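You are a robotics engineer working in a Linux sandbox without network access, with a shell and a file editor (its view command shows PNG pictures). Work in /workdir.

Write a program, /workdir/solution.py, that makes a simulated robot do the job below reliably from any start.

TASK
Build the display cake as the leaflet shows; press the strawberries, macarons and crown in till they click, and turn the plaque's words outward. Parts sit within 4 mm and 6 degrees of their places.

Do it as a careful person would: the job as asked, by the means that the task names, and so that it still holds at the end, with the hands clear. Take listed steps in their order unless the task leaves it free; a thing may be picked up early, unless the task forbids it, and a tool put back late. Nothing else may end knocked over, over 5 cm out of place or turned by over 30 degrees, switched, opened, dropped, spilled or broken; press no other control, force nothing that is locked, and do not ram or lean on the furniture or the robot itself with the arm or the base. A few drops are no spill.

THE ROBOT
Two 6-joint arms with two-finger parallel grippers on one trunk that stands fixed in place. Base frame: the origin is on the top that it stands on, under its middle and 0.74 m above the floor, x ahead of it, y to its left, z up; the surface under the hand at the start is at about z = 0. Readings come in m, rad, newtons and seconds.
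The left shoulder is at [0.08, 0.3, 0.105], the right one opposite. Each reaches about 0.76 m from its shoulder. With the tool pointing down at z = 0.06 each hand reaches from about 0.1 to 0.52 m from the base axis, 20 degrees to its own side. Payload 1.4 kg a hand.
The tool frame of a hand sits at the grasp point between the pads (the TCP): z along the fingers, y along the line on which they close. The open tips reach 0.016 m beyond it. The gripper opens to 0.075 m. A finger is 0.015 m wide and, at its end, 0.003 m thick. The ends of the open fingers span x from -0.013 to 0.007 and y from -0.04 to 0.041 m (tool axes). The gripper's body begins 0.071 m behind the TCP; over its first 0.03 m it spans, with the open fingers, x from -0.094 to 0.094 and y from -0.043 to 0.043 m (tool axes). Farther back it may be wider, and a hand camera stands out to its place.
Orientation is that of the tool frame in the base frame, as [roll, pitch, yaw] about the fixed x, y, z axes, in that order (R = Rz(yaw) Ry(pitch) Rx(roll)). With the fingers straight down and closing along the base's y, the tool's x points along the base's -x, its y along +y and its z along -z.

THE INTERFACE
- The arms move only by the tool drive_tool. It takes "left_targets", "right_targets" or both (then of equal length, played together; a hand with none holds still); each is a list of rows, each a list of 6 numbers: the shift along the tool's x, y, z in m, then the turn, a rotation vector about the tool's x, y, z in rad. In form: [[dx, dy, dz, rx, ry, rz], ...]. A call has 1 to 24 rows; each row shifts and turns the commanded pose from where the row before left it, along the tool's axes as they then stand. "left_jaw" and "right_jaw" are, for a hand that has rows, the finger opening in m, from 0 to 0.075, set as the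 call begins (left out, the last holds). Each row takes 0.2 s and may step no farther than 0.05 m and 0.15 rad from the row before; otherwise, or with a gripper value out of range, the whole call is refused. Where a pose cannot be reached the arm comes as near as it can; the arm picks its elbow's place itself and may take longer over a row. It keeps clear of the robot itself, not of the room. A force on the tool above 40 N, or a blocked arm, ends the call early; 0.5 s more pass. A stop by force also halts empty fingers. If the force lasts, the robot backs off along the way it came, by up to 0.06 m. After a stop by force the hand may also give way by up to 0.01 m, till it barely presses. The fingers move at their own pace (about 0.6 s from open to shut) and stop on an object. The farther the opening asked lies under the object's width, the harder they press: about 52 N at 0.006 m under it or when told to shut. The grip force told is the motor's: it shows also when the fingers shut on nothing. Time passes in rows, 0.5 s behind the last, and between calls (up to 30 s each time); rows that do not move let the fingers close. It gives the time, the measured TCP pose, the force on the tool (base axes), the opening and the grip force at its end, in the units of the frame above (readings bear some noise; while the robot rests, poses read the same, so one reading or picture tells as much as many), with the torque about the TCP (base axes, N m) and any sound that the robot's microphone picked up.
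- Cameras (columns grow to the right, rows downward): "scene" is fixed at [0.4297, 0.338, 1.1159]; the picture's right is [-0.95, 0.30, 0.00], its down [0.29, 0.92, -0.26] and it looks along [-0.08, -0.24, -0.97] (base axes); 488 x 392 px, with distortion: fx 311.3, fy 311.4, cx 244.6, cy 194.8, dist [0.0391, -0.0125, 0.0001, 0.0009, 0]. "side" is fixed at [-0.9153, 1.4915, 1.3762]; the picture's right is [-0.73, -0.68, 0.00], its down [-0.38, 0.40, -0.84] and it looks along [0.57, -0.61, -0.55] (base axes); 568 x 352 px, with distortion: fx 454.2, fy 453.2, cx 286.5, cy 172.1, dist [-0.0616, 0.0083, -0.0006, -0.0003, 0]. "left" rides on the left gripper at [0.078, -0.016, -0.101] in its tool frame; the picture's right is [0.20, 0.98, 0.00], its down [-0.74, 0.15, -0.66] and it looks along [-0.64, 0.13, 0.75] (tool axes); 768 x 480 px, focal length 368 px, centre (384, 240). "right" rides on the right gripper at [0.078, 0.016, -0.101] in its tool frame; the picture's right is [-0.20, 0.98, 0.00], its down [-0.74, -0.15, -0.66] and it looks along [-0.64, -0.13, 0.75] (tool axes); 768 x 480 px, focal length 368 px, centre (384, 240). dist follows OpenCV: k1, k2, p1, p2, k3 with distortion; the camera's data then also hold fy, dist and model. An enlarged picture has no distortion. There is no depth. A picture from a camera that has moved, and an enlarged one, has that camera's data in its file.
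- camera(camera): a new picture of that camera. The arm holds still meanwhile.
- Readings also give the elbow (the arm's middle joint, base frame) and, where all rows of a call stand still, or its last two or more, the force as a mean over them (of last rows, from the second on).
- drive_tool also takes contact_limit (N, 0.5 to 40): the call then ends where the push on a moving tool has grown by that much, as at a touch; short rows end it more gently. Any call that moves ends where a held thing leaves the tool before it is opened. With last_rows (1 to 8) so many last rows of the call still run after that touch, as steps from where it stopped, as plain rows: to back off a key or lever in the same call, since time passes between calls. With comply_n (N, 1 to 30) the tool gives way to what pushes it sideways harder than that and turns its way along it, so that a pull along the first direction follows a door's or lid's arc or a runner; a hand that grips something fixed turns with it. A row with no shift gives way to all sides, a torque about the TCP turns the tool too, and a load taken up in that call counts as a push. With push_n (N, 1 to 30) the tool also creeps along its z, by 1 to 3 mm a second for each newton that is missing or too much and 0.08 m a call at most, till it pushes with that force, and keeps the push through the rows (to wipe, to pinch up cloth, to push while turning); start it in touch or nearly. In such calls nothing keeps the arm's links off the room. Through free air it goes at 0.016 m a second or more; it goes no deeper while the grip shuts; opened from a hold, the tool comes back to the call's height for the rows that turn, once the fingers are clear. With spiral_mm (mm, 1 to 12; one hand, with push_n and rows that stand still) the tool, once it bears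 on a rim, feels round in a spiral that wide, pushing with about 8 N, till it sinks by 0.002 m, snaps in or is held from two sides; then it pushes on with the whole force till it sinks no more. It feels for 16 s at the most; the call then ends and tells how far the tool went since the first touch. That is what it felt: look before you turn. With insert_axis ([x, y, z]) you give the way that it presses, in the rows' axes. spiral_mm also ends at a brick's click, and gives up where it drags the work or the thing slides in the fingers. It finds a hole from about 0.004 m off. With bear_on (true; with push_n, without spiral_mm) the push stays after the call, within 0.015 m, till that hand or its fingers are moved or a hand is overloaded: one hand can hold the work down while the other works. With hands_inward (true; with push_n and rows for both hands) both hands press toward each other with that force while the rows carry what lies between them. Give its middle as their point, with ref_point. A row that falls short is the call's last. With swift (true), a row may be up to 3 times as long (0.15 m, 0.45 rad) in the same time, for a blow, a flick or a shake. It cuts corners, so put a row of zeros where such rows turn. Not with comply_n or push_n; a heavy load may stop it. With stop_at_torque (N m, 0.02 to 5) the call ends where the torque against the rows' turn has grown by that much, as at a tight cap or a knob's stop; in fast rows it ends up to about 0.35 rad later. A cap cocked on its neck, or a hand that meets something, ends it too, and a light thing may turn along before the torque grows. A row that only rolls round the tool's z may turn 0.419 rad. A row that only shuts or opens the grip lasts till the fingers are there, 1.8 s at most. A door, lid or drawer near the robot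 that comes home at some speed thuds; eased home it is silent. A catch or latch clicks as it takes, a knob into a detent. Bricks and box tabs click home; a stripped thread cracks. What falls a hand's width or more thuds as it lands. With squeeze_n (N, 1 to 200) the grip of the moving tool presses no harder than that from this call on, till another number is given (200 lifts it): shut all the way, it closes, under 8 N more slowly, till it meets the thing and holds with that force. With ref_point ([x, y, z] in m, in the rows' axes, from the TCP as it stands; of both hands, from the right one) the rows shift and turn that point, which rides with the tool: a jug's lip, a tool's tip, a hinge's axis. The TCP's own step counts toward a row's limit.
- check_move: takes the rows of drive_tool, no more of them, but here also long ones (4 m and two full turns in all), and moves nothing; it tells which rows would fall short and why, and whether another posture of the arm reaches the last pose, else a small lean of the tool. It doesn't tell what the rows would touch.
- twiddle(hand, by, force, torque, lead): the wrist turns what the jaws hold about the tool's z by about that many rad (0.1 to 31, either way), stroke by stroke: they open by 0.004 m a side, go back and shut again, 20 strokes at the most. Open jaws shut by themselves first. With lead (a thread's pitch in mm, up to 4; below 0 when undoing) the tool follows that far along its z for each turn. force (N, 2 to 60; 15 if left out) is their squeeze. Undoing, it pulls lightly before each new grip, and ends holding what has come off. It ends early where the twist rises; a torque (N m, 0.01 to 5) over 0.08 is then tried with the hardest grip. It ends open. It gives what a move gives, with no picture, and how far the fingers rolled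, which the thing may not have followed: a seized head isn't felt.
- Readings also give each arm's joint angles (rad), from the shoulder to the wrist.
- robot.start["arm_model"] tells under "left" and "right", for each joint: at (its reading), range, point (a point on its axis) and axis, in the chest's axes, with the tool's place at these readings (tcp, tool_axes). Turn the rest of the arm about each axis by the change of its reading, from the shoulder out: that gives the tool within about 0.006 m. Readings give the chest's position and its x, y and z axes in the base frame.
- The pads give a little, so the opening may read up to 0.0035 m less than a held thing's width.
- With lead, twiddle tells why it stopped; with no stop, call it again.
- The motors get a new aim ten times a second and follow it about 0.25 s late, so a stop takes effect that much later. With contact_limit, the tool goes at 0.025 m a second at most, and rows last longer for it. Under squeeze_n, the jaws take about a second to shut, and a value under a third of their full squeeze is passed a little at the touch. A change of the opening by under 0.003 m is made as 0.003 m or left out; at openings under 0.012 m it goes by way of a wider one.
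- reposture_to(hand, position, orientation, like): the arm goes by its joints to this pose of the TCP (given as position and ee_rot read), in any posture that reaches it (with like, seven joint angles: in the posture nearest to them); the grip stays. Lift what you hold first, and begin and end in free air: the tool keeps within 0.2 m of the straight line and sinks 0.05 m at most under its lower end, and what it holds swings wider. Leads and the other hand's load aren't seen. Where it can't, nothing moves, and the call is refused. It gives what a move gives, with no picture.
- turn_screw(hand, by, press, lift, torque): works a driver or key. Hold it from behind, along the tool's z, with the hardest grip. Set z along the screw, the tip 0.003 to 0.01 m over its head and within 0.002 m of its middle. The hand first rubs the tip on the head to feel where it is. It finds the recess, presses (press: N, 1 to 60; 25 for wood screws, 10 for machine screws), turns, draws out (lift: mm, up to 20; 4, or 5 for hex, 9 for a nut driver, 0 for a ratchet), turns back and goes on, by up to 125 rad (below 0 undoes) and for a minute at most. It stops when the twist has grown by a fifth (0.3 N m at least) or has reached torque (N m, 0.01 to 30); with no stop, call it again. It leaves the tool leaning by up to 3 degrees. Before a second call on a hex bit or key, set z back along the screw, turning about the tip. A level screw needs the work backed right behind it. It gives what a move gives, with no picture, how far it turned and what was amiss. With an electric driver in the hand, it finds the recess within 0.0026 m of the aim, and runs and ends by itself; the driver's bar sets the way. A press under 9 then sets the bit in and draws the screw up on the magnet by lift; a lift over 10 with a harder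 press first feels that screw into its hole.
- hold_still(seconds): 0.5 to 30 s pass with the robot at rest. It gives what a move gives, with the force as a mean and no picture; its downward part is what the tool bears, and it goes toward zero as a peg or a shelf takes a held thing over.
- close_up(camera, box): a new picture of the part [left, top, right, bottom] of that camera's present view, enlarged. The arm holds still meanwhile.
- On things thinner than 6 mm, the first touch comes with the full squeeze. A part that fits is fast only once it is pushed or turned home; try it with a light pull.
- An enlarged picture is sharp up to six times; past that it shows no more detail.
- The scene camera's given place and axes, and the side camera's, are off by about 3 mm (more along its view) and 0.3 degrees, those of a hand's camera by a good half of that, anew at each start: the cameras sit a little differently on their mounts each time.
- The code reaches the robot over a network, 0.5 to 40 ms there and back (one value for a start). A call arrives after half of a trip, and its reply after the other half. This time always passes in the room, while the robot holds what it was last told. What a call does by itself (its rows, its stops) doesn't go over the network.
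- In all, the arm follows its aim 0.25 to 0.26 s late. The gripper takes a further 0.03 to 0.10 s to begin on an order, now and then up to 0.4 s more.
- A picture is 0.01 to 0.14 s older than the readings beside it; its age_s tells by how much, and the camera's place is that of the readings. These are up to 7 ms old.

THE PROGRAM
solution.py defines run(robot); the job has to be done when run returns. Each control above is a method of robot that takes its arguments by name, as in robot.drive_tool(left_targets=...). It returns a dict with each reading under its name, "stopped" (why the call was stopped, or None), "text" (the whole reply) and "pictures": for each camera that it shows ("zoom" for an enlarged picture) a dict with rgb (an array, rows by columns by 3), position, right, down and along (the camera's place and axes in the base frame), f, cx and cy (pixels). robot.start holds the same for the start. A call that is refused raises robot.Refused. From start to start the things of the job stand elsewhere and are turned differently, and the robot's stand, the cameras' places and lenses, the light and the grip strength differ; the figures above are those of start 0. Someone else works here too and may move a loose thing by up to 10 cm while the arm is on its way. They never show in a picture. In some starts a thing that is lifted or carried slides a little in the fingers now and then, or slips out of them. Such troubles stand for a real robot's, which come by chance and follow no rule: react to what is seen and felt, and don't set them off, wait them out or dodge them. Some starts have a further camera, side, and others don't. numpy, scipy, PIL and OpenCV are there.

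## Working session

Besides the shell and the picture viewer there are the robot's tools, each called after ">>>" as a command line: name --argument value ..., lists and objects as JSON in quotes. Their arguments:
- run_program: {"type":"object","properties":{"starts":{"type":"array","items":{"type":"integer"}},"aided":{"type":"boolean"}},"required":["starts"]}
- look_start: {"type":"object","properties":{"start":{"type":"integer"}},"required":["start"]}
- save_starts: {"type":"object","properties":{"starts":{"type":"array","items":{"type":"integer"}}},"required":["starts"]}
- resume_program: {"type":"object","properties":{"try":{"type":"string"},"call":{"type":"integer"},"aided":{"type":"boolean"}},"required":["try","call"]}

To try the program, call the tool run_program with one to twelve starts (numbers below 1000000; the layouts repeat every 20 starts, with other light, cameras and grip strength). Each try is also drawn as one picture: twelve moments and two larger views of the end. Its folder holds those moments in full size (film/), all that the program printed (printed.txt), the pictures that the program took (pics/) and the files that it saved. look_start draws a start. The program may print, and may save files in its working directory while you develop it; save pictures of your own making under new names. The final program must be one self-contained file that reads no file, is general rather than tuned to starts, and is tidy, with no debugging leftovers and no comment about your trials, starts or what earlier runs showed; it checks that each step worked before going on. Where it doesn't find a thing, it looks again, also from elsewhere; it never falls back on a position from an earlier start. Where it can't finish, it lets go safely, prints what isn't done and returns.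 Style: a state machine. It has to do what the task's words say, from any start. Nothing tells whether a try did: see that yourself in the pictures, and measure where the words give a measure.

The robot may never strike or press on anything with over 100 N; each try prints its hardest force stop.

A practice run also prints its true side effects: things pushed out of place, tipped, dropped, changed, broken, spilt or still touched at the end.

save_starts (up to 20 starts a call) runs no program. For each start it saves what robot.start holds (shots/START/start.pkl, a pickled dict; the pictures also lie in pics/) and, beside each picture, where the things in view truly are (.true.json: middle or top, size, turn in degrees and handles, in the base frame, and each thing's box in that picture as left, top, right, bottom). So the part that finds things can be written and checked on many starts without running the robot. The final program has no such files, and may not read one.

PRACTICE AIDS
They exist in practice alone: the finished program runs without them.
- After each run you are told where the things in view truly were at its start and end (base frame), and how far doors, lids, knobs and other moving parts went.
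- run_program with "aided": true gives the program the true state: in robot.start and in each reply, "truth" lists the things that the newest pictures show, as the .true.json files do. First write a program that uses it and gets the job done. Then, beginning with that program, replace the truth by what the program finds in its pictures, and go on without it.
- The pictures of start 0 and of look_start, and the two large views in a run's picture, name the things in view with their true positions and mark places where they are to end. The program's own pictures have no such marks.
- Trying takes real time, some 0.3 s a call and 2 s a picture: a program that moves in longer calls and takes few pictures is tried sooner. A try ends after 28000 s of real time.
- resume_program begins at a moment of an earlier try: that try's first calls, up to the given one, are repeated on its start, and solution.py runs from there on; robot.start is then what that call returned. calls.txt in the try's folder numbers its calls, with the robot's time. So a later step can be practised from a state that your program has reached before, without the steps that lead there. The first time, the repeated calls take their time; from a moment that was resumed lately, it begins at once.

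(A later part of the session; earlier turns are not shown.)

```bash
cd /workdir && wc -l src/*.py dev/*.py && cat src/a_geometry.py src/b_shapes.py
```

```text
   215 src/a_geometry.py
   216 src/b_shapes.py
   463 src/c_vision.py
   236 src/d_world.py
   278 src/e_arms.py
   317 src/f_planning.py
   269 src/g_looking.py
   349 src/h_job.py
    17 dev/base0.py
    23 dev/bot.py
    54 dev/collect1.py
    39 dev/collect2.py
   125 dev/debug.py
    53 dev/exp1.py
    50 dev/exp2.py
    69 dev/k0.py
    51 dev/lib.py
    16 dev/mont.py
    31 dev/t1.py
    46 dev/t10.py
     4 dev/t11.py
    17 dev/t12.py
    21 dev/t13.py
    29 dev/t14.py
    27 dev/t15.py
     5 dev/t16.py
    15 dev/t17.py
    58 dev/t18.py
     6 dev/t19.py
    20 dev/t2.py
    15 dev/t20.py
     9 dev/t21.py
     8 dev/t22.py
     7 dev/t23.py
    25 dev/t24.py
    17 dev/t25.py
    15 dev/t26.py
    34 dev/t27.py
    33 dev/t28.py
     9 dev/t29.py
    14 dev/t3.py
    52 dev/t30.py
     7 dev/t31.py
    25 dev/t32.py
    11 dev/t33.py
    22 dev/t4.py
     7 dev/t5.py
    17 dev/t6.py
    50 dev/t7.py
    12 dev/t8.py
    11 dev/t9.py
  3519 total
import enum
import functools
import itertools

import cv2
import numpy as np
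from scipy import ndimage
from scipy.optimize import least_squares
from scipy.sparse.csgraph import dijkstra
from scipy.spatial import ConvexHull
from scipy.spatial.distance import cdist
from scipy.spatial.transform import Rotation

# ---------------------------------------------------------------- geometry

UP = np.array([0.0, 0.0, 1.0])
HANDS = ("left", "right")
SIDE = {"left": 1.0, "right": -1.0}
OTHER = {"left": "right", "right": "left"}


def rot(axis, angle):
    """Rotation matrices about a coordinate axis; angle may be an array."""
    angle = np.asarray(angle, float)
    i, j = (axis + 1) % 3, (axis + 2) % 3
    R = np.zeros(angle.shape + (3, 3))
    R[..., axis, axis] = 1
    R[..., i, i] = R[..., j, j] = np.cos(angle)
    R[..., j, i] = np.sin(angle)
    R[..., i, j] = -np.sin(angle)
    return R


def frame(R=np.eye(3), p=np.zeros(3)):
    R, p = np.asarray(R, float), np.asarray(p, float)
    T = np.zeros(np.broadcast_shapes(R.shape[:-2], p.shape[:-1]) + (4, 4))
    T[..., :3, :3], T[..., :3, 3], T[..., 3, 3] = R, p, 1
    return T


def inverse(T):
    Rt = np.swapaxes(T[..., :3, :3], -1, -2)
    return frame(Rt, -(Rt @ T[..., :3, 3:])[..., 0])


def apply(T, points):
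    """Points (n, 3) or one point, carried by one pose or by a stack of poses."""
    points = np.asarray(points, float)
    if points.ndim == 1:
        return T[..., :3, :3] @ points + T[..., :3, 3]
    return points @ np.swapaxes(T[..., :3, :3], -1, -2) + T[..., None, :3, 3]


def shifted(T, step):
    """Poses moved by a step given in base axes."""
    T = T.copy()
    T[..., :3, 3] += step
    return T


def unit(v):
    v = np.asarray(v, float)
    return v / np.maximum(np.linalg.norm(v, axis=-1, keepdims=True), 1e-12)


def turn(rotvec):
    return Rotation.from_rotvec(np.array(rotvec, float)).as_matrix()


def rotvec(R):
    return Rotation.from_matrix(R).as_rotvec()


def angle_between(a, b):
    return np.arccos(np.clip(np.sum(unit(a) * unit(b), axis=-1), -1, 1))


def swing(a, b):
    """The smallest rotation that takes direction a to direction b."""
    axis = np.cross(a, b)
    if np.linalg.norm(axis) < 1e-9:
        axis = np.cross(a, [0.6, 0.8, 0.01])
    return turn(unit(axis) * angle_between(a, b))


def axis_frame(position, axis):
    return frame(swing(UP, axis), position)


def nudged(T, x):
    """A pose shifted by x[:3] and turned about its own origin by x[3:], both in outer axes."""
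    return frame(turn(x[3:6]) @ T[:3, :3], T[:3, 3] + x[:3])


def difference(A, B):
    """The six numbers that nudge pose B onto pose A."""
    return np.r_[A[:3, 3] - B[:3, 3], rotvec(A[:3, :3] @ B[:3, :3].T)]


def yaw_of(T):
    return np.arctan2(T[1, 0], T[0, 0])


def ring(radius, count, start=0.0, z=0.0):
    a = start + 2 * np.pi * np.arange(count) / count
    return np.c_[radius * np.cos(a), radius * np.sin(a), np.full(count, z)]


# ---------------------------------------------------------------- kinematics
# Joint vectors are (yaw, shoulder, elbow, wrist pitch, wrist yaw, roll), alike for both arms.

UPPER_ARM, FOREARM, WRIST_LINK = 0.264, np.array([0.245, 0.0, 0.06]), 0.074
WRIST_IN_TOOL = np.array([-0.044, 0.0, -0.1663])
TOOL_AT_ZERO = np.array([[0.0, 0, 1], [0, 1, 0], [-1, 0, 0]])
JOINT_LOW = np.array([-2.2, -1.535, 0.035, -1.535, -1.535, -2.059])
JOINT_HIGH = np.array([2.2, 2.059, 3.054, 1.535, 1.535, 2.059])


def arm_base(hand):
    return np.array([0.06, 0.3 * SIDE[hand], 0.105])


def link_frames(hand, q):
    """Frames of the upper arm, the forearm, the wrist link and the tool."""
    q = np.asarray(q, float)
    yaw = rot(2, q[..., 0])
    upper = frame(yaw @ rot(1, q[..., 1]), arm_base(hand) + yaw @ [0.02, 0, 0])
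    fore = frame(yaw @ rot(1, q[..., 1] + q[..., 2] - np.pi / 2), apply(upper, [0, 0, UPPER_ARM]))
    wrist = frame(fore[..., :3, :3] @ rot(1, q[..., 3]), apply(fore, FOREARM))
    R = wrist[..., :3, :3] @ rot(2, q[..., 4]) @ rot(0, q[..., 5]) @ TOOL_AT_ZERO
    return upper, fore, wrist, frame(R, apply(wrist, [WRIST_LINK, 0, 0]) - R @ WRIST_IN_TOOL)


def forward(hand, q):
    return link_frames(hand, q)[3]


def joints_for(hand, T):
    """Joint vectors for tool poses; NaN where the pose is out of reach."""
    R = T[..., :3, :3]
    w = T[..., :3, 3] + R @ WRIST_IN_TOOL - arm_base(hand)
    yaw = np.arctan2(w[..., 1], w[..., 0])
    M = rot(2, -yaw) @ R @ TOOL_AT_ZERO.T
    pitch = np.arctan2(-M[..., 2, 0], M[..., 0, 0])
    r = np.hypot(w[..., 0], w[..., 1]) - 0.02 - WRIST_LINK * np.cos(pitch)
    z = w[..., 2] + WRIST_LINK * np.sin(pitch)
    chord = np.linalg.norm(FOREARM)
    c = (r * r + z * z - UPPER_ARM ** 2 - chord ** 2) / (2 * UPPER_ARM * chord)
    bend = np.arccos(np.where(np.abs(c) < 1, c, np.nan))
    shoulder = np.arctan2(r, z) - np.arctan2(chord * np.sin(bend), UPPER_ARM + chord * np.cos(bend))
    elbow = bend + np.arctan2(FOREARM[2], FOREARM[0])
    return np.stack([yaw, shoulder, elbow, pitch - shoulder - elbow + np.pi / 2,
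                     np.arcsin(np.clip(M[..., 1, 0], -1, 1)), np.arctan2(-M[..., 1, 2], M[..., 1, 1])], -1)


def joint_room(q):
    """The least distance (rad) from a joint's end, a stretched elbow or the wrist's singularity."""
    room = np.minimum(q - JOINT_LOW, JOINT_HIGH - q)
    room[..., 2] = np.minimum(room[..., 2], q[..., 2] - 0.5)
    room[..., 4] -= 0.2
    return np.nan_to_num(room.min(-1), nan=-1.0)


def read_joints(reply, hand):
    j, s = reply[hand + "_joint angles"], SIDE[hand]
    return np.array([-s * j[0], j[1], j[3], j[4], s * (j[5] - np.pi / 2), -s * j[6]])


def read_tool(reply, hand):
    return frame(Rotation.from_euler("xyz", reply[hand + "_ee_rot"]).as_matrix(), reply[hand + "_position"])


# ---------------------------------------------------------------- the robot's shape, as spheres

# Along the finger: z, least x, most x, thickness.
FINGER_OUTLINE = np.array([[15.5, -5, 7, 3], [0, -17, 7, 5], [-10, -25, 7, 7], [-20, -34, 7, 11], [-30, -44, 7, 15],
                           [-40, -56, 7, 20], [-50, -76, 8, 25], [-56, -95, 8, 28], [-71, -95, 8, 28]]) / 1000


def finger_spheres():
    """Spheres (x, y, z, radius) filling one finger whose pad is the plane y = 0."""
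    spheres = []
    for z in np.array([14, 11, 7.5, 3.5, -1, -6, -12, -19, -27, -36, -46, -60]) / 1000:
        low, high, thick = (np.interp(-z, -FINGER_OUTLINE[:, 0], FINGER_OUTLINE[:, k]) for k in (1, 2, 3))
        r = thick / 2
        count = int(np.clip(np.ceil((high - low - thick) / max(1.3 * thick, 0.005)) + 1, 3, 5))
        spheres += [(x, r, z, r * 1.1) for x in np.linspace(low + r, high - r, count)]
    return np.array(spheres)


FINGER = finger_spheres()
PALM = np.array([(x, y, -0.078, 0.016) for x in (-0.081, -0.056, -0.031, -0.005) for y in (-0.03, 0, 0.03)]
                + [(-0.044, 0, z, 0.033) for z in (-0.103, -0.135, -0.166)] + [(-0.078, 0, -0.098, 0.02)])


def hand_spheres(hand, opening):
    y = -0.016 * SIDE[hand]
    stalk = [(x, y * (x + 0.044) / 0.129, -0.122 + 0.11 * x, 0.009) for x in (-0.005, 0.012, 0.029, 0.046, 0.063)]
    finger = FINGER + [0, opening / 2, 0, 0]
    return np.vstack([finger, finger * [1, -1, 1, 1], PALM, stalk, [(0.085, 1.1 * y, -0.11, 0.019)]])


LINK_SPHERES = (np.array([(0, 0, z, r) for z, r in ((0.09, 0.04), (0.15, 0.04), (0.21, 0.045), (0.264, 0.052))]),
                np.array([(x, 0, 0.06, r) for x, r in ((0.02, 0.048), (0.08, 0.04), (0.135, 0.036), (0.19, 0.036),
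                                                      (0.245, 0.042))]),
                np.array([(0.03, 0, 0.035, 0.035), (0.074, 0, 0.05, 0.042)]))


def arm_spheres(hand, q, opening, load=None):
    """Centres (..., n, 3) and radii of the hand, its load and, last, the links."""
    frames = link_frames(hand, q)
    carried = hand_spheres(hand, opening) if load is None else np.vstack([hand_spheres(hand, opening), load])
    groups = [(frames[3], carried)] + list(zip(frames, LINK_SPHERES))
    return (np.concatenate([apply(T, s[:, :3]) for T, s in groups], -2),
            np.concatenate([s[:, 3] for _, s in groups]))


# ---------------------------------------------------------------- shapes of the things
# A shape is a list of convex pieces, each of one colour. Dimensions are in millimetres here.

COLOURS = WHITE, RED, GREEN, BLUE, PINK, BROWN, GOLD, SPONGE, PLYWOOD, TABLE, DARK, UNKNOWN = range(12)


class Shape:
    """Convex pieces, with what is needed to cast rays at them and to trace their outlines."""

    def __init__(self, pieces, spacing=0.0015):
        self.pieces, edges = [], []
        for index, (points, colour) in enumerate(pieces):
            points = np.asarray(points, float) / 1000
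            hull = ConvexHull(points)
            planes = hull.equations[np.unique(hull.equations.round(6), axis=0, return_index=True)[1]]
            centre = points.mean(0)
            self.pieces.append((points, planes, centre, np.linalg.norm(points - centre, axis=1).max(), colour))
            face, corner = np.nonzero(hull.neighbors > np.arange(len(hull.simplices))[:, None])
            n1, n2 = hull.equations[face, :3], hull.equations[hull.neighbors[face, corner], :3]
            a, b = (points[hull.simplices[face, (corner + k) % 3]] for k in (1, 2))
            for i in np.nonzero(np.sum(n1 * n2, 1) < 1 - 1e-7)[0]:
                count = int(np.ceil(np.linalg.norm(b[i] - a[i]) / spacing))
                step = (b[i] - a[i]) / count
                edges += [np.r_[a[i] + (k + 0.5) * step, step, n1[i], n2[i], index] for k in range(count)]
        edges = np.array(edges)
        self.edge_at, self.edge_step, self.edge_n1, self.edge_n2 = (edges[:, k:k + 3] for k in (0, 3, 6, 9))
        self.edge_piece = edges[:, 12].astype(int)
        self.edge_sharp = np.sum(self.edge_n1 * self.edge_n2, 1) < 0.68
        self.colours = np.array([piece[4] for piece in self.pieces])
        self.piece_centres = np.array([piece[2] for piece in self.pieces])
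        self.points = np.vstack([piece[0] for piece in self.pieces])
        self.centre = (self.points.min(0) + self.points.max(0)) / 2
        self.radius = np.linalg.norm(self.points - self.centre, axis=1).max()

    def cast(self, origin, directions):
        """For unit rays in the shape's frame: the distance to the first piece met, and its index."""
        nearest, which = np.full(len(directions), np.inf), np.full(len(directions), -1)
        for index, (_, planes, centre, radius, _) in enumerate(self.pieces):
            offset = centre - origin
            rays = np.nonzero((directions @ offset) ** 2 > offset @ offset - radius ** 2)[0]
            if not len(rays):
                continue
            slope = directions[rays] @ planes[:, :3].T
            t = -(planes[:, :3] @ origin + planes[:, 3]) / np.where(np.abs(slope) < 1e-9, 1e-9, slope)
            enter, leave = np.where(slope < 0, t, -np.inf).max(1), np.where(slope >= 0, t, np.inf).min(1)
            hit = (enter < leave) & (enter > 0) & (enter < nearest[rays])
            nearest[rays[hit]], which[rays[hit]] = enter[hit], index
        return nearest, which


def lathe(profile, sides=24, at=(0, 0)):
    """Corner points of a solid of revolution, from (radius, z) pairs."""
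    grow = np.pi / sides / np.sin(np.pi / sides)
    return np.vstack([ring(r * grow, sides, 0, z) for r, z in profile]) + [at[0], at[1], 0]


def drum(radius, low, high, sides=24, at=(0, 0)):
    return lathe([(radius, low), (radius, high)], sides, at)


def prism(radius, sides, start, low, high, at=(0, 0)):
    return np.vstack([ring(radius, sides, start, z) for z in (low, high)]) + [at[0], at[1], 0]


def block(x, y, z):
    return np.array([(a, b, c) for a in x for b in y for c in z], float)


def rosette(radius, low, high, colour, at=(0, 0)):
    return [(prism(radius, 4, start, low, high, at), colour) for start in (0, np.pi / 4)]


def hole(radius, z, at=(0, 0)):
    return drum(radius, z - 0.5, z + 0.02, 16, at), DARK


def layers(radius, z):
    """A round cake: sponge, cream, jam, cream, sponge and icing, between the heights z."""
    pieces = [(drum(radius - 0.8, z[k], z[k + 1], 56), colour) for k, colour in enumerate((SPONGE, WHITE, RED, WHITE, SPONGE))]
    return pieces + [(lathe([(radius, z[5]), (radius, z[6] - 1.5), (radius - 1.5, z[6])], 56), WHITE)]


CAKE_TOP, ROSETTE_TOP, SOCKET_TOP, HOLDER_TOP, HOLDER_X = 66.0, 78.0, 76.0, 17.0, -142.2
CHOCOLATE_ROSETTES, CREAM_ROSETTES, GOLD_SOCKETS = ring(77, 4), ring(77, 4, np.pi / 4), ring(36, 4, np.pi / 4)


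def cake_shape():
    """The cake's frame stands on the table under its middle, with x pointing away from the plaque's holder."""
    pieces = [(block((-160, 110), (-120, 120), (0, 8)), GOLD),
              (block((HOLDER_X - 8, HOLDER_X + 8), (-32.8, 32.8), (8, HOLDER_TOP)), WHITE)]
    pieces += layers(100, (8, 24.5, 30, 32, 37.5, 54.5, CAKE_TOP))
    for at in CHOCOLATE_ROSETTES:
        pieces += rosette(14.2, CAKE_TOP, ROSETTE_TOP, BROWN, at)
    for at in CREAM_ROSETTES:
        pieces += rosette(14.2, CAKE_TOP, ROSETTE_TOP, WHITE, at)
    for at in GOLD_SOCKETS:
        pieces.append((drum(10.5, CAKE_TOP, SOCKET_TOP, 24, at), GOLD))
    return Shape(pieces, 0.003)


CAKE = cake_shape()


BOARD_TOP, BOSS_TOP = 10.0, 20.0
SMALL_BOSSES = [(70, 390), (70, 325), (70, 261), (70, 197), (-10, 387), (-10, 324), (-10, 261), (-10, 199), (-106, 222)]
PILLAR_BOSSES = [(80, -197), (80, -260), (80, -322), (80, -385)]
CANDLE_BOSSES = [(-140, -395.5), (-100, -348.5), (-45, -395.5), (-5, -348.5)]
PLAQUE_RACK = (-105, 340)


def station_shape():
    """The table with its two parts boards. The frame lies between the boards, with x towards the leaflet."""
    pieces = [(block((-330, 333), (-525, 525), (-20, 0)), TABLE)]
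    pieces += [(block((-166, 114), (160 * s, 420 * s), (0, BOARD_TOP)), PLYWOOD) for s in (1, -1)]
    for places, bore in ((SMALL_BOSSES, 3.5), (PILLAR_BOSSES, 5.5)):
        for at in places:
            pieces += [(drum(11, BOARD_TOP, BOSS_TOP, 16, at), PLYWOOD), hole(bore, BOSS_TOP, at)]
    x, y = PLAQUE_RACK
    pieces += [(block((x + 3.5 * s, x + 7.5 * s), (y - 20, y + 20), (BOARD_TOP, BOSS_TOP)), PLYWOOD) for s in (1, -1)]
    pieces.append((np.vstack([block((x, x + 3), (100, 520), (z,)) for x, z in ((134, 1), (287, 271))]), WHITE))
    return Shape(pieces, 0.004)


STATION = station_shape()

TIER_TOP, KNOB_TOP, PINK_TOP, PINK_ROSETTES = 52.0, 81.0, 66.0, ring(36, 4, np.pi / 4)


def tier_pieces():
    pieces = [(drum(56, 9, 12, 48), GOLD)] + layers(50, (12, 23, 26.5, 28.5, 32, 43, TIER_TOP))
    pieces += rosette(14.4, TIER_TOP, KNOB_TOP, WHITE) + [hole(3.2, KNOB_TOP)]
    return pieces + [(drum(8.2, TIER_TOP, PINK_TOP, 12, at), PINK) for at in PINK_ROSETTES]


def peg(radius, length):
    return lathe([(0.65 * radius, -length), (radius, 0.4 * radius - length), (radius, 0)], 16), WHITE


def pillar_pieces():
    lower = [peg(5, 8), (drum(9, 0, 4), WHITE)]
    return lower + [(drum(7.4, 4, 51, 16), WHITE)] + [(p * [1, 1, -1] + [0, 0, 55], c) for p, c in lower]


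def macaron_pieces():
    shell = lathe([(12.3, 0), (18, 3), (19, 8)], 32)
    return [peg(3, 9), (shell, GREEN), (drum(17, 8, 13, 32), WHITE), (shell * [1, 1, -1] + [0, 0, 21], GREEN)]


def crown_pieces():
    corners = ((16, 0, 22.8), (16, 0, 17), (14.3, -1, 12.8), (14.3, 1, 12.8), (12.8, -1, 10), (12.8, 1, 10), (12.8, 0, 10))
    spike = np.vstack([ring(r - wall, 1, side * np.pi / 8, z) for wall in (0, 0.8) for r, side, z in corners])
    return [peg(3, 9), (drum(12.8, 0, 10), GOLD)] + [(spike @ R, GOLD) for R in rot(2, np.arange(8) * np.pi / 4)]


class Kind:
    """A sort of part. Its frame has z along its axis and the origin on the face that it is seated on.

    drums: (radius, low, high) of the cylinders that enclose it.
    grips: (z, width, turn about its axis in degrees) of the ways in which the fingers may pinch it.
    rests: the tilts, in degrees, at which it can lie or stand by itself.
    entry: how deep it goes into its seat. period: the turn that leaves it fitting its seat, 0 for any.
    spins: the turns about its axis, in degrees, that tell apart how a part that fits in any turn can look.
    """

    def __init__(self, name, pieces, colour, drums, grips, rests, entry, count=4, period=0.0, spins=(0,), reversible=False,
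                 clicks=False):
        self.name, self.shape, self.colour, self.count = name, Shape(pieces), colour, count
        self.drums, self.rests, self.entry = np.array(drums) / 1000, np.radians(rests), entry / 1000
        self.grips = np.array(grips) * [0.001, 0.001, np.pi / 180]
        self.period, self.spins, self.reversible, self.clicks = period, frame(rot(2, np.radians(spins))), reversible, clicks
        self.low, self.high = self.shape.points[:, 2].min(), self.shape.points[:, 2].max()


STRAWBERRY = Kind("strawberry", [peg(3, 9), (lathe([(9, 0), (13.5, 3), (15, 10), (13.8, 18), (9.7, 27.6), (4, 34)], 32), RED)],
                  RED, [(3, -9, 0), (15, 0, 18), (13, 18, 26), (9, 26, 34)], [(10, 30, 0)], (0, 90, 106), 9, clicks=True)
MACARON = Kind("macaron", macaron_pieces(), GREEN, [(3, -9, 0), (19, 0, 21)], [(10.5, 38, 0)], (0, 38, 90, 157, 180), 9,
               clicks=True)
PILLAR = Kind("pillar", pillar_pieces(), WHITE, [(5, -8, 63), (7.5, 0, 55), (9, 0, 4), (9, 51, 55)],
              [(24, 15, 0), (32, 15, 0), (53, 18, 0)], (0, 88), 8, reversible=True)
TIER = Kind("tier", tier_pieces(), PINK, [(56, 0, 12), (50, 12, TIER_TOP), (13.5, TIER_TOP, KNOB_TOP)],
            [(70, 27, 22.5), (70, 27, 67.5)], (0,), 8, count=1, period=np.pi / 2)
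CROWN = Kind("crown", crown_pieces(), GOLD, [(3, -9, 0), (13, 0, 11), (15.5, 11, 23)], [(14, 31, 0)], (0, 48, 87, 180), 9,
             count=1, spins=(0, 15, 30), clicks=True)
CANDLE = Kind("candle", [(lathe([(2.8, 0), (3.6, 1), (3.6, 48), (2, 52)], 16), BLUE), (drum(0.6, 52, 57, 6), WHITE)],
              BLUE, [(3.6, 0, 57)], [(32, 7.2, 0), (40, 7.2, 0)], (0, 90), 12)
PLAQUE = Kind("plaque", [(block((-3, 3), (-28, 28), (0, 40)), BROWN)], BROWN, [(28, 0, 40)],
              [(28, 6, 90), (28, 6, 270), (28, 56, 0), (28, 56, 180)], (0, 90), 9, count=1, period=np.pi)
KINDS = (STRAWBERRY, MACARON, PILLAR, TIER, CROWN, CANDLE, PLAQUE)

# The seats in the cake's frame, in the order of the leaflet's steps. The plaque's words are on its -x face.
TIER_FOOT = SOCKET_TOP + 55
SEATS = ([(STRAWBERRY, x, y, ROSETTE_TOP) for x, y, _ in CREAM_ROSETTES]
         + [(MACARON, x, y, ROSETTE_TOP) for x, y, _ in CHOCOLATE_ROSETTES]
         + [(PILLAR, x, y, SOCKET_TOP) for x, y, _ in GOLD_SOCKETS]
         + [(TIER, 0, 0, TIER_FOOT), (CROWN, 0, 0, TIER_FOOT + KNOB_TOP)]
         + [(CANDLE, x, y, TIER_FOOT + PINK_TOP - 12) for x, y, _ in PINK_ROSETTES]
         + [(PLAQUE, HOLDER_X, 0, 8)])


def finger_shape():
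    pieces = []
    for rows in (FINGER_OUTLINE[:4], FINGER_OUTLINE[3:6], FINGER_OUTLINE[5:7], FINGER_OUTLINE[6:]):
        pieces.append((np.vstack([block((low, high), (0, thick), (z,)) for z, low, high, thick in rows * 1000]), DARK))
    return pieces


FINGER_SHAPES = (Shape(finger_shape(), 0.003), Shape([(p * [1, -1, 1], c) for p, c in finger_shape()], 0.003))
PALM_SHAPE = Shape([(block((-95, 9), (-66, 66), (-90, -64)), DARK), (drum(30, -200, -90, 12, (-44, 0)), DARK)], 0.02)


def hand_bodies(tool, opening):
    """The hand as (shape, pose) pairs."""
    return [(shape, tool @ frame(p=[0, sign * (opening / 2 + 0.0015), 0])) for shape, sign in zip(FINGER_SHAPES, (1, -1))] + [
        (PALM_SHAPE, tool)]
```

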